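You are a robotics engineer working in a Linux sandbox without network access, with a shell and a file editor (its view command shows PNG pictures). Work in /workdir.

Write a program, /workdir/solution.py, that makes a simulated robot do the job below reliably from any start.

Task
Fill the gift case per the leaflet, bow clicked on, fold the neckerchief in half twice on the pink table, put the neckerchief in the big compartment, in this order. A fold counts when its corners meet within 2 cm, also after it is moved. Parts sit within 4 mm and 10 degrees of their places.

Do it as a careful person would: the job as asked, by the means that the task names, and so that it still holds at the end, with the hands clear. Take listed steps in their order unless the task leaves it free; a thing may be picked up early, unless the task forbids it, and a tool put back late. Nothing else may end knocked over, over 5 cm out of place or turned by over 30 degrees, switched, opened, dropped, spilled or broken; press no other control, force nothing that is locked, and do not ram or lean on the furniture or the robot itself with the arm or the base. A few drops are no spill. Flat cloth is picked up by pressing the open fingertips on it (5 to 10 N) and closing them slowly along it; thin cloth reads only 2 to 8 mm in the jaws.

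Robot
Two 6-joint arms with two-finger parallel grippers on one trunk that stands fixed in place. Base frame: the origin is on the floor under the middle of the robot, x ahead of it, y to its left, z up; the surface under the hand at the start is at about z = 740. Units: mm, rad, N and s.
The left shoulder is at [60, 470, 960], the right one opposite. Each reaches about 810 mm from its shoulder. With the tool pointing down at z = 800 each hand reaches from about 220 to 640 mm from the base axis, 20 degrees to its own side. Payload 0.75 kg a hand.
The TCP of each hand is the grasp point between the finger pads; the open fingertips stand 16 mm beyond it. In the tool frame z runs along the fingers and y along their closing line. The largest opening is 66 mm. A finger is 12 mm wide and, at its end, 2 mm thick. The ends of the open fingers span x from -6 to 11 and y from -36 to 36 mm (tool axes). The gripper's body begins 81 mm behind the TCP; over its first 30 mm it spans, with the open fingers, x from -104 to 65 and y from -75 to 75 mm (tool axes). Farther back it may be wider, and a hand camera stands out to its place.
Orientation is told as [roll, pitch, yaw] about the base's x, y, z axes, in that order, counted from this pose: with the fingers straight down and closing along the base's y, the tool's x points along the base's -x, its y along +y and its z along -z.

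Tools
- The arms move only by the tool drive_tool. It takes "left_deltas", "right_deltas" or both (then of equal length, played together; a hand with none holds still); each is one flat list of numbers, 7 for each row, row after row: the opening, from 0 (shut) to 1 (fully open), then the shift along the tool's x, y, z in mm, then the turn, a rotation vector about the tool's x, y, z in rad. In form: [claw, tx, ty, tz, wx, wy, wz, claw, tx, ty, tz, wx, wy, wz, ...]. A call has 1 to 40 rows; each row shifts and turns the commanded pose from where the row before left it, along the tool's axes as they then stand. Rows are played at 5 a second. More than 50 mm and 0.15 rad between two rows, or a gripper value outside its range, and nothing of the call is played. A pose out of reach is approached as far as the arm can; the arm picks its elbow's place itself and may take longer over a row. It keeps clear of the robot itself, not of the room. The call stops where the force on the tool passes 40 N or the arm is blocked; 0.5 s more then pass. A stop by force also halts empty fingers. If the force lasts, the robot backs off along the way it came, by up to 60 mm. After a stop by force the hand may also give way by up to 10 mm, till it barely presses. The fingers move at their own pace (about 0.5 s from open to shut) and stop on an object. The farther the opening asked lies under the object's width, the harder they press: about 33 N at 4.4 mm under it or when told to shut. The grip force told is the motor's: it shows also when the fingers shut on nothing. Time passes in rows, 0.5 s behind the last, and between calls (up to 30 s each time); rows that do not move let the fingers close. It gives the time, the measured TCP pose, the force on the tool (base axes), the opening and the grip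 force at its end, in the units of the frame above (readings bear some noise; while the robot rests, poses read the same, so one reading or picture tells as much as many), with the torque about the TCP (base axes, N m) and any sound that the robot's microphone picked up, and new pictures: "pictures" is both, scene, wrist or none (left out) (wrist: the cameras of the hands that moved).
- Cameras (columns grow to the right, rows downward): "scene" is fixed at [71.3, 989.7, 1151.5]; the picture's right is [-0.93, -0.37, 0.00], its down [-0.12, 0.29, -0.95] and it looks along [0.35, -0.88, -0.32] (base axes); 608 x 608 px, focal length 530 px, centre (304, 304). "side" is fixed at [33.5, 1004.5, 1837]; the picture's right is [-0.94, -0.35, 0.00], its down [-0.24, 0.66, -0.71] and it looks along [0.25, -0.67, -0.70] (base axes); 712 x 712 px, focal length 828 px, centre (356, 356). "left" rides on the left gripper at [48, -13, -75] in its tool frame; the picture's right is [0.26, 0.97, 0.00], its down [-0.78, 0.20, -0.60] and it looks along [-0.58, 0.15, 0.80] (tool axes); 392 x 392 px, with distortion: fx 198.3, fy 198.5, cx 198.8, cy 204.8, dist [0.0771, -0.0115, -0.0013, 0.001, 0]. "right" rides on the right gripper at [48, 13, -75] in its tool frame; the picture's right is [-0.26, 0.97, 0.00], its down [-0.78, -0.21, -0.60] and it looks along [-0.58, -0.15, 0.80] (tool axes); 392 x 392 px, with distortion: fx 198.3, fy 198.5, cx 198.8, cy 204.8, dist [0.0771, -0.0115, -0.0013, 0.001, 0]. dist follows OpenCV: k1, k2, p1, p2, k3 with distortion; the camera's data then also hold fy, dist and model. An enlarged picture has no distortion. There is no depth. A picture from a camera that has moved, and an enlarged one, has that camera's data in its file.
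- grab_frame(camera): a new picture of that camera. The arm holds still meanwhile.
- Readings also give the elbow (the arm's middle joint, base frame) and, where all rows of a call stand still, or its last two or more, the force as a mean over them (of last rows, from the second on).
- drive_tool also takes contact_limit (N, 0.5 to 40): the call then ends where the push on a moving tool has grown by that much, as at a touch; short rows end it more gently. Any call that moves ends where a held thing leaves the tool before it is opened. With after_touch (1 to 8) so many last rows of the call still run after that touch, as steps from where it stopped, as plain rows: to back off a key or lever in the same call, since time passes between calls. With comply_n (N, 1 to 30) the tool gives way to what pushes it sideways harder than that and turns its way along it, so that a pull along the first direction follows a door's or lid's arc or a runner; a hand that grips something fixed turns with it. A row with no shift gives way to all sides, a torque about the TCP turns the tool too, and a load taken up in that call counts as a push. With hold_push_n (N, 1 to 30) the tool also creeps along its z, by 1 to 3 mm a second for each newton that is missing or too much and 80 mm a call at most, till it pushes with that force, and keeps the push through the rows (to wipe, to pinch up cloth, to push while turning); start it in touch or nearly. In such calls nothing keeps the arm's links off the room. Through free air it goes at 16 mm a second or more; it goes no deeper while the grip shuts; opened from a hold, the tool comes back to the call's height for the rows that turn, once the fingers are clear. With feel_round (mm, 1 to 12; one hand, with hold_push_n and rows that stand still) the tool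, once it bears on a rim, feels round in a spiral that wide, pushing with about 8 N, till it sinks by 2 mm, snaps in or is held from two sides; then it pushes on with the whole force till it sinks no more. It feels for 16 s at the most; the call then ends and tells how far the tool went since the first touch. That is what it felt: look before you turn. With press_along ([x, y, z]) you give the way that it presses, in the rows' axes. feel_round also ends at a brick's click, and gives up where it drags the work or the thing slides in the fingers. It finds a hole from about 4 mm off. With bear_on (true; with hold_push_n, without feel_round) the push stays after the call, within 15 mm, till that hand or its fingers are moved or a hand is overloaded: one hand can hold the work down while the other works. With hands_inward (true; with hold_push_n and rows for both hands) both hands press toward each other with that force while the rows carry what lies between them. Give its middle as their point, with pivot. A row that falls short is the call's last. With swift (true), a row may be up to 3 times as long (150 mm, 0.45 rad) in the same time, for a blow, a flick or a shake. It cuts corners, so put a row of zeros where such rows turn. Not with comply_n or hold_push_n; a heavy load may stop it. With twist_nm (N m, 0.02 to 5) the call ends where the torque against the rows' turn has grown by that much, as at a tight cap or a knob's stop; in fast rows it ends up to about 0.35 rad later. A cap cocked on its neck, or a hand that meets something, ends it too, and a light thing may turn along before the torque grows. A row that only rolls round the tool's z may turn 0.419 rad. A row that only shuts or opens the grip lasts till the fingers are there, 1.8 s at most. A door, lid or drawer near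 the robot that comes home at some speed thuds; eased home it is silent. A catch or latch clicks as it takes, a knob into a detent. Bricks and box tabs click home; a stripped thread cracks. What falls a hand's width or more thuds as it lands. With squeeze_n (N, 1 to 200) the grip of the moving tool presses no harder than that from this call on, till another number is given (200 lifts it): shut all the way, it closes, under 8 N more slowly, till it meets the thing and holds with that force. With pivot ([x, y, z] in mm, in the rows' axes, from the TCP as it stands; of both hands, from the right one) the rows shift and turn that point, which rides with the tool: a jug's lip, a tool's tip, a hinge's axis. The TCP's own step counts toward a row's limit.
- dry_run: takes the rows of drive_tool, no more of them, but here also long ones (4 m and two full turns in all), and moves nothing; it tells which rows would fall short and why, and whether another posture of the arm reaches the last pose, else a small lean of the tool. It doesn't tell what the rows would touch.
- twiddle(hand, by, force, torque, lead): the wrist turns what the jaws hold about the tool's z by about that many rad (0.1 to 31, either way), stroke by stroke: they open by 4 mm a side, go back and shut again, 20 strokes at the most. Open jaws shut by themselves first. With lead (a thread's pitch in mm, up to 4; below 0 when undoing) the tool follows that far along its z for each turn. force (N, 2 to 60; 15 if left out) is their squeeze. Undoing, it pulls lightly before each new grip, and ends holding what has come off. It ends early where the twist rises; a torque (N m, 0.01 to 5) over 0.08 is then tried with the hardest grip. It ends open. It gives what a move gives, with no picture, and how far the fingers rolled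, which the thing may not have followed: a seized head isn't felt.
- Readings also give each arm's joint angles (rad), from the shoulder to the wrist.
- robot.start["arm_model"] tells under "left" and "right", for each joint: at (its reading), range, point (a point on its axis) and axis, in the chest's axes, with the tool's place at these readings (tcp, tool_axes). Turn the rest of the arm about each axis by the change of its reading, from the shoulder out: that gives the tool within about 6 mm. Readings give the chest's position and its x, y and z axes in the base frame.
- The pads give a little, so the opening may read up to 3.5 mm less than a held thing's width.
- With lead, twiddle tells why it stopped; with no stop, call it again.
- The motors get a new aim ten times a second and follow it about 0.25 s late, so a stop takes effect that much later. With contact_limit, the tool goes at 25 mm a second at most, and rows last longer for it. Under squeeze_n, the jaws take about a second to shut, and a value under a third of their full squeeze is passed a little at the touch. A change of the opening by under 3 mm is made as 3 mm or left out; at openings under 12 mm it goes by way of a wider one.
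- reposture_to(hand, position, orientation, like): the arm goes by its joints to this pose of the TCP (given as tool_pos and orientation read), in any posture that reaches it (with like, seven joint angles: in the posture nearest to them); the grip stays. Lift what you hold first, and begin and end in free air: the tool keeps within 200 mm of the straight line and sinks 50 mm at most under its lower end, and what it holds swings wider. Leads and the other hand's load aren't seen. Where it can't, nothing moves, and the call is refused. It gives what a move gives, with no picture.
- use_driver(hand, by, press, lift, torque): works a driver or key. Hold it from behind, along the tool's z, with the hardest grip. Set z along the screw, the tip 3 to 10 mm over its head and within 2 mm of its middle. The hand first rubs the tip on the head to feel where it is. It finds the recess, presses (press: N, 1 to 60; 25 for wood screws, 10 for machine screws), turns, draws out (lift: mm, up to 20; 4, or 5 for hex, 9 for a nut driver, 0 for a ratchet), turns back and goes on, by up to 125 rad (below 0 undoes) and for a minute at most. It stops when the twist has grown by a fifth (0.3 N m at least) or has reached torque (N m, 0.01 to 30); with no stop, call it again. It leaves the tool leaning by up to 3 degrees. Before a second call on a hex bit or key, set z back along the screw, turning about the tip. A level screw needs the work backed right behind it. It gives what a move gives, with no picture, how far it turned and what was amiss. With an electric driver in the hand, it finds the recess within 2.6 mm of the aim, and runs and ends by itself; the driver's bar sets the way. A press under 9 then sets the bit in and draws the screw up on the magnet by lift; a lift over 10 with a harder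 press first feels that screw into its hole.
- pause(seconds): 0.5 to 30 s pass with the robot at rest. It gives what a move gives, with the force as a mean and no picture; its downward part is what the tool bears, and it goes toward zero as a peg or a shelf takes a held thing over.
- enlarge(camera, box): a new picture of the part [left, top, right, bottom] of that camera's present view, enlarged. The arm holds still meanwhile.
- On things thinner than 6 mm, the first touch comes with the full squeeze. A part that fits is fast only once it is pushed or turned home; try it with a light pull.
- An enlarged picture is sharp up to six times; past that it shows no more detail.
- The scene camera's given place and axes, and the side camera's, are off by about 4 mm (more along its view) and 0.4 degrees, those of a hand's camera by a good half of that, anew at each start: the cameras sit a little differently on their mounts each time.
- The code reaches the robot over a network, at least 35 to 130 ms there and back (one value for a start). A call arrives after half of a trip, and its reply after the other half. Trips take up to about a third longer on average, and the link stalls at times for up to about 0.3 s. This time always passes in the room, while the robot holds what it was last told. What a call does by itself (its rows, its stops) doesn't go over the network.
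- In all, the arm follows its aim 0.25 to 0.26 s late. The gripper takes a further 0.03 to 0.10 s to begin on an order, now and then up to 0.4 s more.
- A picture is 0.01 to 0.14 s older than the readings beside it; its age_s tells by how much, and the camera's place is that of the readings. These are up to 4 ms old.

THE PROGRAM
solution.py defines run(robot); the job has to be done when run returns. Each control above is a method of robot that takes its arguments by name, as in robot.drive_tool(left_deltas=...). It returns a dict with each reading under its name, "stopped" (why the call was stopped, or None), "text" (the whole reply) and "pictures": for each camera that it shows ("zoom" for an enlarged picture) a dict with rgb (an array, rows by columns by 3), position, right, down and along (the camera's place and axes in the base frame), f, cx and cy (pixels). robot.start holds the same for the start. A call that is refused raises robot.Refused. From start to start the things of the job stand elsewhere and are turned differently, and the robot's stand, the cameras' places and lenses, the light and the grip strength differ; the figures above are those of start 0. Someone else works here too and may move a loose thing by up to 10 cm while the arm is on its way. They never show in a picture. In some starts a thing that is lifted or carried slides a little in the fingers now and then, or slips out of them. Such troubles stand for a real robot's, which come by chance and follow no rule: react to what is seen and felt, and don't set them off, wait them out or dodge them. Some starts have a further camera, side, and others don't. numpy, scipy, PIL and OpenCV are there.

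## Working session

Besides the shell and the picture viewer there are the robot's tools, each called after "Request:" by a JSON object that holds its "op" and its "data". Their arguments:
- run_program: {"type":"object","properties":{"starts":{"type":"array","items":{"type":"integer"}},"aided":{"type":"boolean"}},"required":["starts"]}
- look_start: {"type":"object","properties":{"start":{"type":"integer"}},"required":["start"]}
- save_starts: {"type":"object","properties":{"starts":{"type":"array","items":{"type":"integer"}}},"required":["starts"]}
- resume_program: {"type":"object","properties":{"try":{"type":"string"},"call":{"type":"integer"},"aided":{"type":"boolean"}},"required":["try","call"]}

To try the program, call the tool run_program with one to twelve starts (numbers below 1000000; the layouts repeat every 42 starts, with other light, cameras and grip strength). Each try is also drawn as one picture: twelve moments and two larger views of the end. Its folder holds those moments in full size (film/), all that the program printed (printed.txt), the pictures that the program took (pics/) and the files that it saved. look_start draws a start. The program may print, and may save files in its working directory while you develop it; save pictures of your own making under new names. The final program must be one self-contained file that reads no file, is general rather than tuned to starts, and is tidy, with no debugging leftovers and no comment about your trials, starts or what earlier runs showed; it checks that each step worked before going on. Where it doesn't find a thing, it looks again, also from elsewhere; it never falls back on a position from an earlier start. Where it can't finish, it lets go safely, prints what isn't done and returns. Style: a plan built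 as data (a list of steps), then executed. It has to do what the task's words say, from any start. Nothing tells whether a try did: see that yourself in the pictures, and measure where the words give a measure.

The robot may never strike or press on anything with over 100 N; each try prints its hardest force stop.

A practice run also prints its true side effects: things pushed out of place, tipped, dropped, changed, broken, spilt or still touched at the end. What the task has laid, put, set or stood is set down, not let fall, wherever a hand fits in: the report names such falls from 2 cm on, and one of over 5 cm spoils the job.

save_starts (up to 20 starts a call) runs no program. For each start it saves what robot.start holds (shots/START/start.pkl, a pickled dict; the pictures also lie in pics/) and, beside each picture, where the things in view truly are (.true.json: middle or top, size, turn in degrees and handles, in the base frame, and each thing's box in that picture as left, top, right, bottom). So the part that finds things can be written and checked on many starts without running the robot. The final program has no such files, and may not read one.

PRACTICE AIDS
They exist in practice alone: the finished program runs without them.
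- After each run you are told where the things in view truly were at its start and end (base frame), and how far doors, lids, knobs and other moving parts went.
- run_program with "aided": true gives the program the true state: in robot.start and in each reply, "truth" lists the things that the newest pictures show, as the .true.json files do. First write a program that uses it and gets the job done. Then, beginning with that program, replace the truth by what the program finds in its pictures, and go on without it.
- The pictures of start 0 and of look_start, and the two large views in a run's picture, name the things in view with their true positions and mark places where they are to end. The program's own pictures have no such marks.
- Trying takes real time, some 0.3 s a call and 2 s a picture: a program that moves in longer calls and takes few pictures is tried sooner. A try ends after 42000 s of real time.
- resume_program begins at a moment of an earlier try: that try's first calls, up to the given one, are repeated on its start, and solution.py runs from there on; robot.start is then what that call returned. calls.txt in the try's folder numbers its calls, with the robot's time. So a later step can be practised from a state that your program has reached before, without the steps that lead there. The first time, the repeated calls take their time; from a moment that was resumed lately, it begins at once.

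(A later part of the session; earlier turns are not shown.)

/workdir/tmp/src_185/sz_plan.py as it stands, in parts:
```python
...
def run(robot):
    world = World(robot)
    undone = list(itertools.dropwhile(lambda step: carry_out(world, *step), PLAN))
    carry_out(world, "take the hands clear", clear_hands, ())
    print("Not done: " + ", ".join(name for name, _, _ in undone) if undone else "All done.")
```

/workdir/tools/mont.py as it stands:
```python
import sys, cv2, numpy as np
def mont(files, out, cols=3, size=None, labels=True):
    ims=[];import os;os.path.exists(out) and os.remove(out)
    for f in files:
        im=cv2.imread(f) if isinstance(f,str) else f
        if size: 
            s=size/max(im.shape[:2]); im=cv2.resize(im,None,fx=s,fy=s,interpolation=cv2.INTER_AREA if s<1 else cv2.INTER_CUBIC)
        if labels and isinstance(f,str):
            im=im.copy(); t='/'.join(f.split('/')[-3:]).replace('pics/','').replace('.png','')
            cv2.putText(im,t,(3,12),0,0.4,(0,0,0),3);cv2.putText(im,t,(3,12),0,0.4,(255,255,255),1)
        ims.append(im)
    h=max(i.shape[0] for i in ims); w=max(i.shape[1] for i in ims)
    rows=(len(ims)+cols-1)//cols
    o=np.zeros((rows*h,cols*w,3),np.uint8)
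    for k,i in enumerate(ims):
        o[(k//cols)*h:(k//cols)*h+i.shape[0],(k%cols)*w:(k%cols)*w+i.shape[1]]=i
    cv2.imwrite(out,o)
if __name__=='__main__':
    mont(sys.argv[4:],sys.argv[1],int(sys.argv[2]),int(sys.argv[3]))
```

Request:
{"op": "run_program", "data": {"starts": [224,225,226,227]}}

```text
start 224: the program ran to its end; ended at 880 s after 618 calls; force stops 0; side effects: none; picture: runs/186_start224/film.png
truly, at the start (base frame, mm): long divider middle [572.0, 318.0, 759.0], turned 133.0 degrees; short divider middle [285.0, 333.0, 765.0], turned -90.0 degrees; short divider middle [285.0, 297.0, 765.0], turned -90.0 degrees; short divider middle [285.0, 261.0, 765.0], turned -90.0 degrees; greeting card middle [285.0, 369.0, 767.0], turned 0.0 degrees; soap box middle [258.0, 213.0, 779.0], turned -171.0 degrees; rose water bottle middle [377.0, 393.0, 785.0], turned 156.0 degrees; amber oil bottle middle [630.0, 460.0, 785.0], turned -175.0 degrees; incense box middle [473.0, 514.0, 779.0], turned 95.0 degrees; red bow middle [447.0, 396.0, 752.0], turned 163.0 degrees; neckerchief middle [394.0, -317.0, 740.0], its own corners [[233.0, -138.0, 740.0], [215.0, -478.0, 740.0], [555.0, -496.0, 740.0], [573.0, -156.0, 740.0]], 100% lying open; pink table top [580.0, -70.0, 740.0], turned -90.0 degrees; big compartment top [447.0, 45.0, 746.0], turned -90.0 degrees; gift case middle [415.0, 45.0, 765.0], turned -90.0 degrees
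truly, at the end (base frame, mm): long divider middle [317.0, 64.0, 765.0], turned 90.0 degrees; short divider middle [287.0, 13.0, 765.0], turned -89.0 degrees; short divider middle [287.0, 64.0, 765.0], turned -90.0 degrees; short divider middle [287.0, 114.0, 765.0], turned 90.0 degrees; greeting card middle [533.0, 5.0, 799.0], turned 90.0 degrees; soap box middle [288.0, 139.0, 785.0], turned 180.0 degrees; rose water bottle middle [287.0, 88.0, 791.0], turned 94.0 degrees; amber oil bottle middle [288.0, 38.0, 791.0], turned 107.0 degrees; incense box middle [289.0, -12.0, 785.0], turned 0.0 degrees; red bow middle [534.0, 64.0, 788.0], turned 47.0 degrees; neckerchief middle [423.0, 53.0, 750.0], its own corners [[350.0, -6.0, 749.0], [353.0, -9.0, 748.0], [354.0, -5.0, 749.0], [355.0, -5.0, 746.0]], 20% lying open; pink table top [580.0, -70.0, 740.0], turned -90.0 degrees; big compartment top [427.0, 64.0, 746.0], turned -90.0 degrees
bow: the arm was stopped
All done.

start 225: the program ran to its end; ended at 795 s after 575 calls; force stops 0; side effects: none; picture: runs/186_start225/film.png
truly, at the start (base frame, mm): long divider middle [415.0, 202.0, 765.0], turned 0.0 degrees; short divider middle [285.0, 333.0, 765.0], turned -90.0 degrees; short divider middle [285.0, 297.0, 765.0], turned -90.0 degrees; short divider middle [285.0, 261.0, 765.0], turned -90.0 degrees; greeting card middle [285.0, 369.0, 767.0], turned 0.0 degrees; soap box middle [363.0, 285.0, 779.0], turned -167.0 degrees; rose water bottle middle [553.0, 192.0, 785.0], turned -76.0 degrees; amber oil bottle middle [384.0, 429.0, 785.0], turned -11.0 degrees; incense box middle [482.0, 398.0, 779.0], turned 25.0 degrees; red bow middle [695.0, 371.0, 752.0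], turned -23.0 degrees; neckerchief middle [421.0, -315.0, 740.0], its own corners [[247.0, -149.0, 740.0], [255.0, -489.0, 740.0], [595.0, -481.0, 740.0], [587.0, -141.0, 740.0]], 100% lying open; pink table top [580.0, -70.0, 740.0], turned -90.0 degrees; big compartment top [447.0, 45.0, 746.0], turned -90.0 degrees; gift case middle [415.0, 45.0, 765.0], turned -90.0 degrees
truly, at the end (base frame, mm): long divider middle [315.0, 64.0, 765.0], turned -89.0 degrees; short divider middle [287.0, 13.0, 765.0], turned -89.0 degrees; short divider middle [286.0, 63.0, 765.0], turned -89.0 degrees; short divider middle [285.0, 113.0, 765.0], turned -89.0 degrees; greeting card middle [533.0, 7.0, 799.0], turned 91.0 degrees; soap box middle [285.0, 138.0, 785.0], turned 90.0 degrees; rose water bottle middle [286.0, 89.0, 791.0], turned -121.0 degrees; amber oil bottle middle [286.0, 39.0, 791.0], turned -69.0 degrees; incense box middle [286.0, -12.0, 785.0], turned -89.0 degrees; red bow middle [532.0, 66.0, 788.0], turned -44.0 degrees; neckerchief middle [421.0, 69.0, 750.0], its own corners [[352.0, 7.0, 746.0], [351.0, 6.0, 746.0], [357.0, 9.0, 748.0], [354.0, 18.0, 746.0]], 20% lying open; big compartment top [425.0, 65.0, 746.0], turned -89.0 degrees
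All done.

start 226: the program ran to its end; ended at 868 s after 589 calls; force stops 0; side effects: none; picture: runs/186_start226/film.png
truly, at the start (base frame, mm): long divider middle [415.0, 202.0, 765.0], turned 0.0 degrees; short divider middle [285.0, 333.0, 765.0], turned -90.0 degrees; short divider middle [285.0, 297.0, 765.0], turned -90.0 degrees; short divider middle [285.0, 261.0, 765.0], turned -90.0 degrees; greeting card middle [285.0, 369.0, 767.0], turned 0.0 degrees; soap box middle [508.0, 410.0, 779.0], turned 126.0 degrees; rose water bottle middle [402.0, 344.0, 785.0], turned 85.0 degrees; amber oil bottle middle [355.0, 276.0, 785.0], turned -100.0 degrees; incense box middle [328.0, 470.0, 779.0], turned -150.0 degrees; red bow middle [488.0, 261.0, 752.0], turned -70.0 degrees; neckerchief middle [410.0, -336.0, 740.0], its own corners [[236.0, -170.0, 740.0], [244.0, -510.0, 740.0], [584.0, -502.0, 740.0], [576.0, -162.0, 740.0]], 100% lying open; pink table top [580.0, -70.0, 740.0], turned -90.0 degrees; big compartment top [447.0, 45.0, 746.0], turned -90.0 degrees; gift case middle [415.0, 45.0, 765.0], turned -90.0 degrees
truly, at the end (base frame, mm): long divider middle [315.0, 67.0, 765.0], turned -90.0 degrees; short divider middle [286.0, 17.0, 765.0], turned -89.0 degrees; short divider middle [286.0, 67.0, 765.0], turned -89.0 degrees; short divider middle [286.0, 116.0, 765.0], turned -89.0 degrees; greeting card middle [533.0, 8.0, 799.0], turned 91.0 degrees; soap box middle [285.0, 140.0, 785.0], turned 0.0 degrees; rose water bottle middle [285.0, 91.0, 791.0], turned 20.0 degrees; amber oil bottle middle [286.0, 41.0, 791.0], turned -140.0 degrees; incense box middle [285.0, -9.0, 785.0], turned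 91.0 degrees; red bow middle [532.0, 68.0, 788.0], turned -89.0 degrees; neckerchief middle [416.0, 68.0, 749.0], its own corners [[362.0, 1.0, 746.0], [362.0, 5.0, 750.0], [357.0, 8.0, 750.0], [361.0, 5.0, 746.0]], 19% lying open; big compartment top [425.0, 68.0, 746.0], turned -90.0 degrees
All done.

start 227: the program ran to its end; ended at 872 s after 611 calls; force stops 0; side effects: none; picture: runs/186_start227/film.png
truly, at the start (base frame, mm): long divider middle [415.0, 202.0, 765.0], turned 0.0 degrees; short divider middle [285.0, 333.0, 765.0], turned -90.0 degrees; short divider middle [285.0, 297.0, 765.0], turned -90.0 degrees; short divider middle [285.0, 261.0, 765.0], turned -90.0 degrees; greeting card middle [285.0, 369.0, 767.0], turned 0.0 degrees; soap box middle [437.0, 489.0, 779.0], turned 96.0 degrees; rose water bottle middle [450.0, 307.0, 785.0], turned -84.0 degrees; amber oil bottle middle [458.0, 409.0, 785.0], turned 64.0 degrees; incense box middle [650.0, 324.0, 779.0], turned 66.0 degrees; red bow middle [556.0, 283.0, 752.0], turned -3.0 degrees; neckerchief middle [465.0, -291.0, 740.0], its own corners [[280.0, -138.0, 740.0], [313.0, -476.0, 740.0], [651.0, -443.0, 740.0], [618.0, -106.0, 743.0]], 100% lying open; pink table top [580.0, -70.0, 740.0], turned -90.0 degrees; big compartment top [447.0, 45.0, 746.0], turned -90.0 degrees; gift case middle [415.0, 45.0, 765.0], turned -90.0 degrees
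truly, at the end (base frame, mm): long divider middle [318.0, 62.0, 765.0], turned -89.0 degrees; short divider middle [289.0, 12.0, 765.0], turned -90.0 degrees; short divider middle [288.0, 62.0, 765.0], turned -90.0 degrees; short divider middle [287.0, 112.0, 765.0], turned -89.0 degrees; greeting card middle [535.0, 4.0, 799.0], turned 91.0 degrees; soap box middle [287.0, 137.0, 785.0], turned 1.0 degrees; rose water bottle middle [288.0, 87.0, 791.0], turned -125.0 degrees; amber oil bottle middle [289.0, 37.0, 791.0], turned 3.0 degrees; incense box middle [288.0, -15.0, 785.0], turned 2.0 degrees; red bow middle [535.0, 65.0, 788.0], turned -44.0 degrees; neckerchief middle [416.0, 49.0, 750.0], its own corners [[369.0, -22.0, 746.0], [355.0, -22.0, 746.0], [363.0, -28.0, 747.0], [361.0, -17.0, 746.0]], 20% lying open; pink table top [580.0, -70.0, 740.0], turned -90.0 degrees; big compartment top [428.0, 64.0, 746.0], turned -89.0 degrees
All done.
```

```bash
cd /workdir && cat > tmp/chk.py <<'EOF'
import numpy as np, itertools
# long, 3 short, card, soap, rose, amber, incense, bow ; compartment, its turn ; corners
D={218:([317,64,288,14,287,64,287,113,535,6,287,138,286,88,287,39,288,-13,534,66],(427,65,-89),[363,-6,746,365,-14,747,366,-13,749,372,-11,746]),
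219:([317,64,288,14,287,64,288,114,534,7,287,141,289,90,288,40,290,-11,534,66],(427,65,-90),[358,-6,746,356,-4,748,363,-5,749,367,-3,746]),
220:([315,-48,286,-99,285,-49,285,2,532,-108,286,26,285,-23,286,-75,285,-125,532,-49],(425,-49,-90),[350,-113,752,364,-126,747,358,-118,750,359,-117,746]),
221:([318,63,290,12,288,62,288,112,536,5,288,137,289,87,289,36,290,-12,535,66],(428,65,-89),[369,-9,746,371,-2,747,368,2,749,368,-8,746]),
222:([318,64,288,13,289,63,288,113,535,5,287,139,288,88,289,38,289,-12,535,64],(428,64,-90),[365,-8,751,367,-9,752,361,0,754,370,-8,746]),
223:([338,241,309,190,309,241,308,290,556,184,306,316,309,266,309,216,311,164,555,244],(448,242,-89),[367,180,747,369,166,747,361,180,749,367,174,746]),
224:([317,64,287,13,287,64,287,114,533,5,288,139,287,88,288,38,289,-12,534,64],(427,64,-90),[350,-6,749,353,-9,748,354,-5,749,355,-5,746]),
225:([315,64,287,13,286,63,285,113,533,7,285,138,286,89,286,39,286,-12,532,66],(425,65,-89),[352,7,746,351,6,746,357,9,748,354,18,746]),
226:([315,67,286,17,286,67,286,116,533,8,285,140,285,91,286,41,285,-9,532,68],(425,68,-90),[362,1,746,362,5,750,357,8,750,361,5,746]),
227:([318,62,289,12,288,62,287,112,535,4,287,137,288,87,289,37,288,-15,535,65],(428,64,-89),[369,-22,746,355,-22,746,363,-28,747,361,-17,746])}
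P=np.array([(-79,0),(-108.25,-50),(-108.25,0),(-108.25,50),(138.6,-60),(-108.25,75.5),(-108.25,25),(-108.25,-25),(-108.25,-75.5),(138.6,0)])-(31.5,0)
for s,(p,c,k) in D.items():
    a=np.radians(c[2]+90);R=np.array([[np.cos(a),-np.sin(a)],[np.sin(a),np.cos(a)]])
    e=np.linalg.norm(np.reshape(p,(-1,2))-(P@R.T+c[:2]),axis=1);k=np.reshape(k,(4,3))
    print(s,'worst part %.1f mm'%e.max(),'corner gap %.1f mm'%max(np.linalg.norm(u-v) for u,v in itertools.combinations(k,2)))
EOF
python3 tmp/chk.py; cmp solution.py runs/186_start227/solution.py && cmp solution.py runs/185_start218/solution.py && echo same; sed -n 1,22p solution.py; grep -n "#" solution.py | grep -v -- "-----" | cut -c1-170; grep -n -i -E "open\(|pickle|imwrite|imread|truth|print\(" solution.py; python3 tools/mont.py tmp/m.png 5 380 $(for d in runs/185_* runs/186_*; do ls $d/pics/*_left.png $d/pics/*_right.png | sort | tail -2 | head -1; done)
```

```text
218 worst part 1.6 mm corner gap 10.3 mm
219 worst part 2.8 mm corner gap 11.2 mm
220 worst part 1.2 mm corner gap 19.7 mm
221 worst part 1.9 mm corner gap 11.4 mm
222 worst part 1.3 mm corner gap 14.5 mm
223 worst part 1.9 mm corner gap 16.2 mm
224 worst part 1.8 mm corner gap 5.9 mm
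225 worst part 1.9 mm corner gap 12.4 mm
226 worst part 3.5 mm corner gap 9.5 mm
227 worst part 2.2 mm corner gap 14.0 mm
same
"""Fill the gift case, fold the neckerchief twice and lay it in the big compartment.

All things are known by shape and colour only.  Their places, and the errors of the arms and
cameras, are estimated together from outlines in the pictures.  Units: mm, rad, N.
"""
import contextlib
import copy
import functools
import itertools
import re

import cv2
import numpy as np
from numpy.linalg import inv, norm
from scipy.spatial import ConvexHull
from scipy.spatial.transform import Rotation

# ---------------------------------------------------------------------------------------------
# Geometry and kinematics
# ---------------------------------------------------------------------------------------------

TABLE_Z = 740.0
19:# Geometry and kinematics
130:# What things look like
133:# Mean and spread of (red over green, blue over green, brightness), as logarithms, in a picture
134:# that is balanced on the table top.
243:# The case's frame lies on the table under its middle; x points to the wall with pin and clip.
256:LEVELS = {CASE: FLOOR, LONG_RACK: 18, SHORT_RACK: 18}  # where a part that falls on them comes to rest
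263:# Each loose part's frame lies in its middle.
268:CLOTH_SIZES = {1: (340, 340), 2: (340, 170), 4: (170, 170)}  # by its layers
277:# The rail that the fingers run on, and the arm's bulk, by the link that carries it.
286:# Where things are: one Kalman filter over all poses and all errors of the arms and cameras
411:# Pictures
426:    if colour in ("table", "cream"):  # these often lie in shadow
433:    STRANGE = 0.0002  # the likeness of any pixel to colours that are not listed
558:            if pair == ("wood", "table"):  # a glint on the rim looks like a strip of the table
625:UNSEEN = 0.36  # the share that is credited to an outline which no view shows
700:            seen["rack"] += seen["ply"]  # it is partly hidden by the dividers that stand in it
734:# Moving an arm
742:    GIVE = 0.0028  # rad for each N m
885:# The workplace as the robot knows it
1014:# Finding a way
1119:# The parts and how they are found
1175:# Fingertip places (ahead of the case, aside from it, height) and turns of the hand.
1309:# Filling the case
1313:MEETING = (340, 0, TABLE_Z + 160)  # where a part changes hands
1314:ASLANT = 0.78  # how far both hands lean when one takes a plate over from the other
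1652:# Seeing the cloth.  In its frame the next crease runs along y and an open edge lies at -y.
1760:# Sliding, pinching and carrying the cloth
1839:        slide(world, arm, goal @ inv(offset) @ yawed(-0.12 * turn_of(miss)[2]))  # it turns less than the hand
1880:        self.force = 12 + 10 * norm(hand[:2, 2]) * (layers == 1)  # leaning fingers ride over one layer more easily
1966:# Folding the cloth and putting it away
1969:OLD_PLEAT = {"left": (-7, 3, 0), "right": (-4, 3, 0)}  # a hem pinched anew unrolls farther, and is narrower
2228:# Moving the case
2309:# The plan
2355:            print(f"{name}: {trouble}")
2368:    print("Not done: " + ", ".join(name for name, _, _ in undone) if undone else "All done.")
```

View /workdir/tmp/m.png

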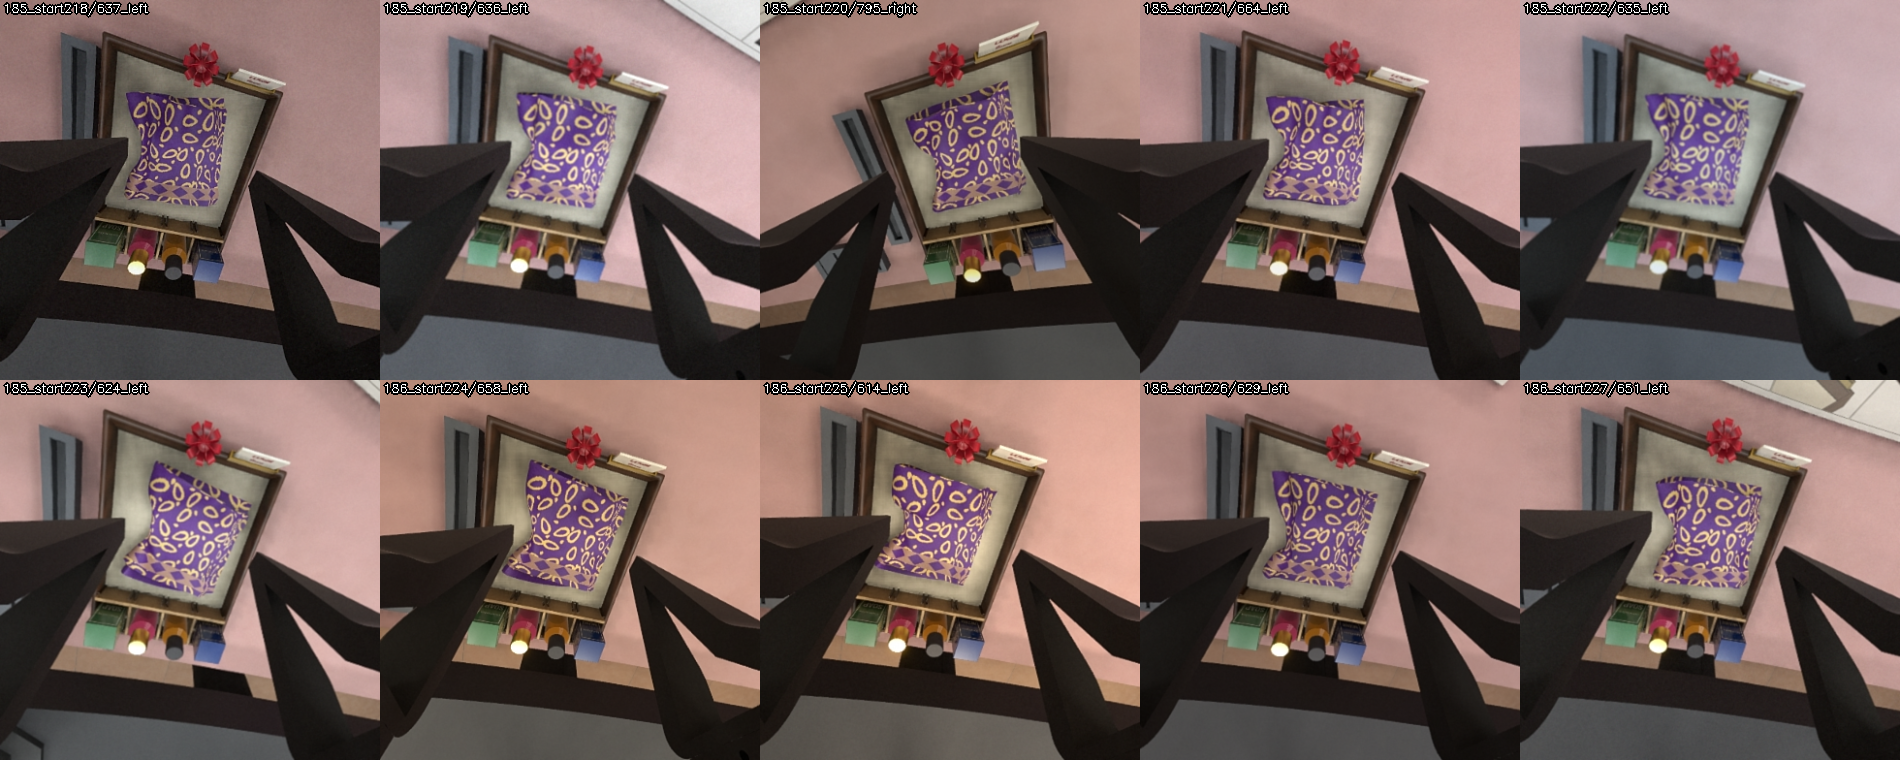

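```bash
cd /workdir && python3 - <<'EOF'
import glob,subprocess,re
out=[]
for d in ('185_start221','186_start224'):
    f=sorted(glob.glob(f'runs/{d}/pics/*.png'))
    k=[i for i in range(30,len(f)-6) if all(x.endswith('_left.png') for x in f[i:i+6])]
    print(d,[f[i] for i in k])
    if k: i=k[0]; out+=[f[i-1],f[i],f[i+2],f[i+6]]
subprocess.run(['python3','tools/mont.py','tmp/m.png','4','420']+out)
EOF
```

```text
185_start221 ['runs/185_start221/pics/336_left.png']
186_start224 ['runs/186_start224/pics/407_left.png']
```

View /workdir/tmp/m.png

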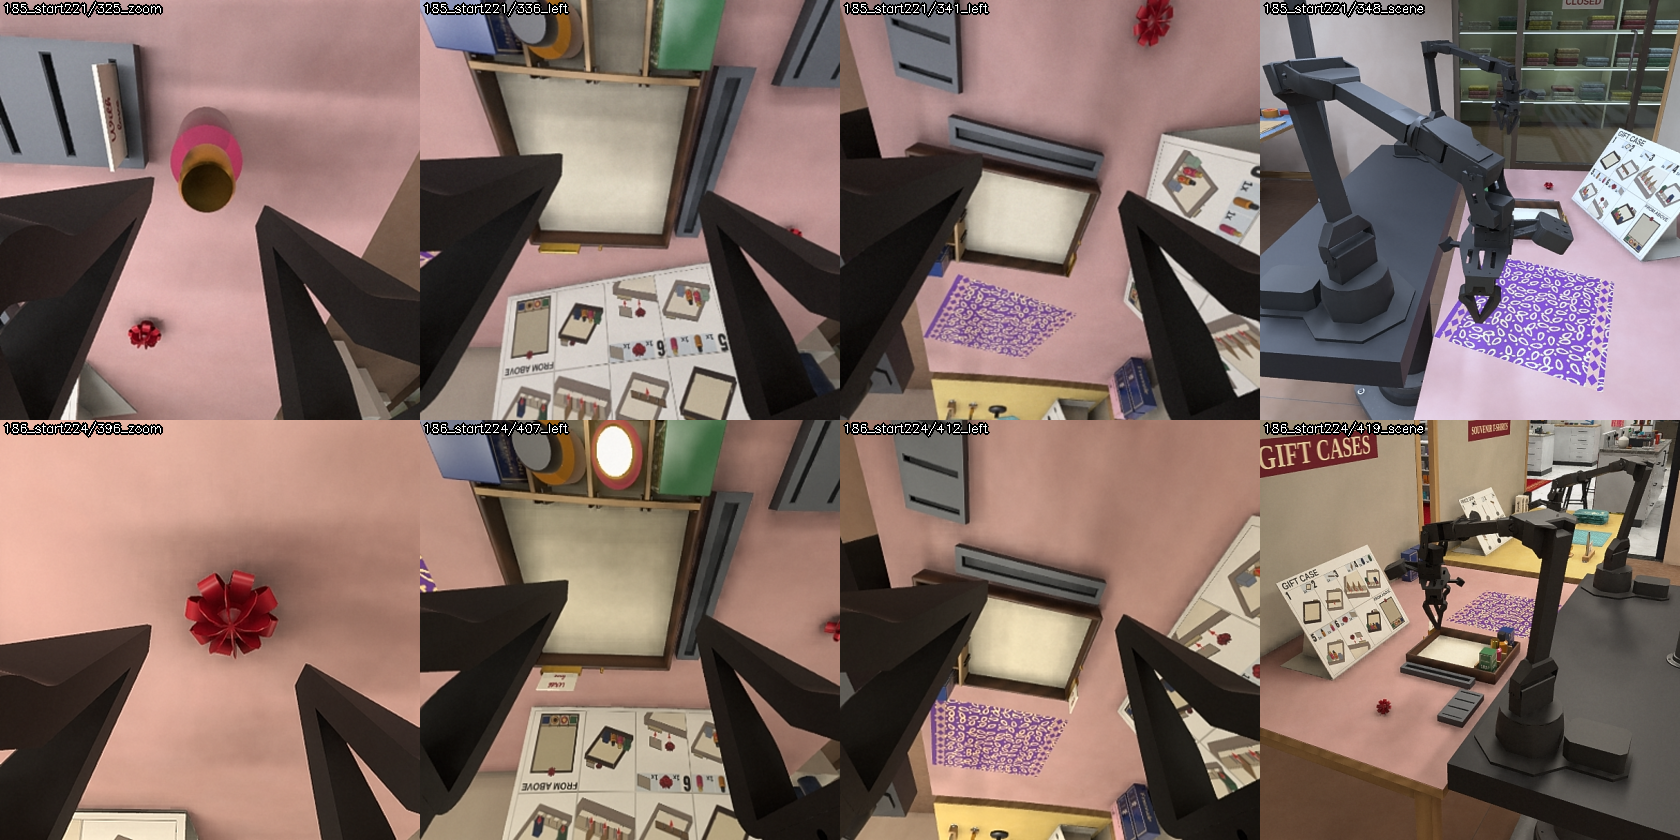

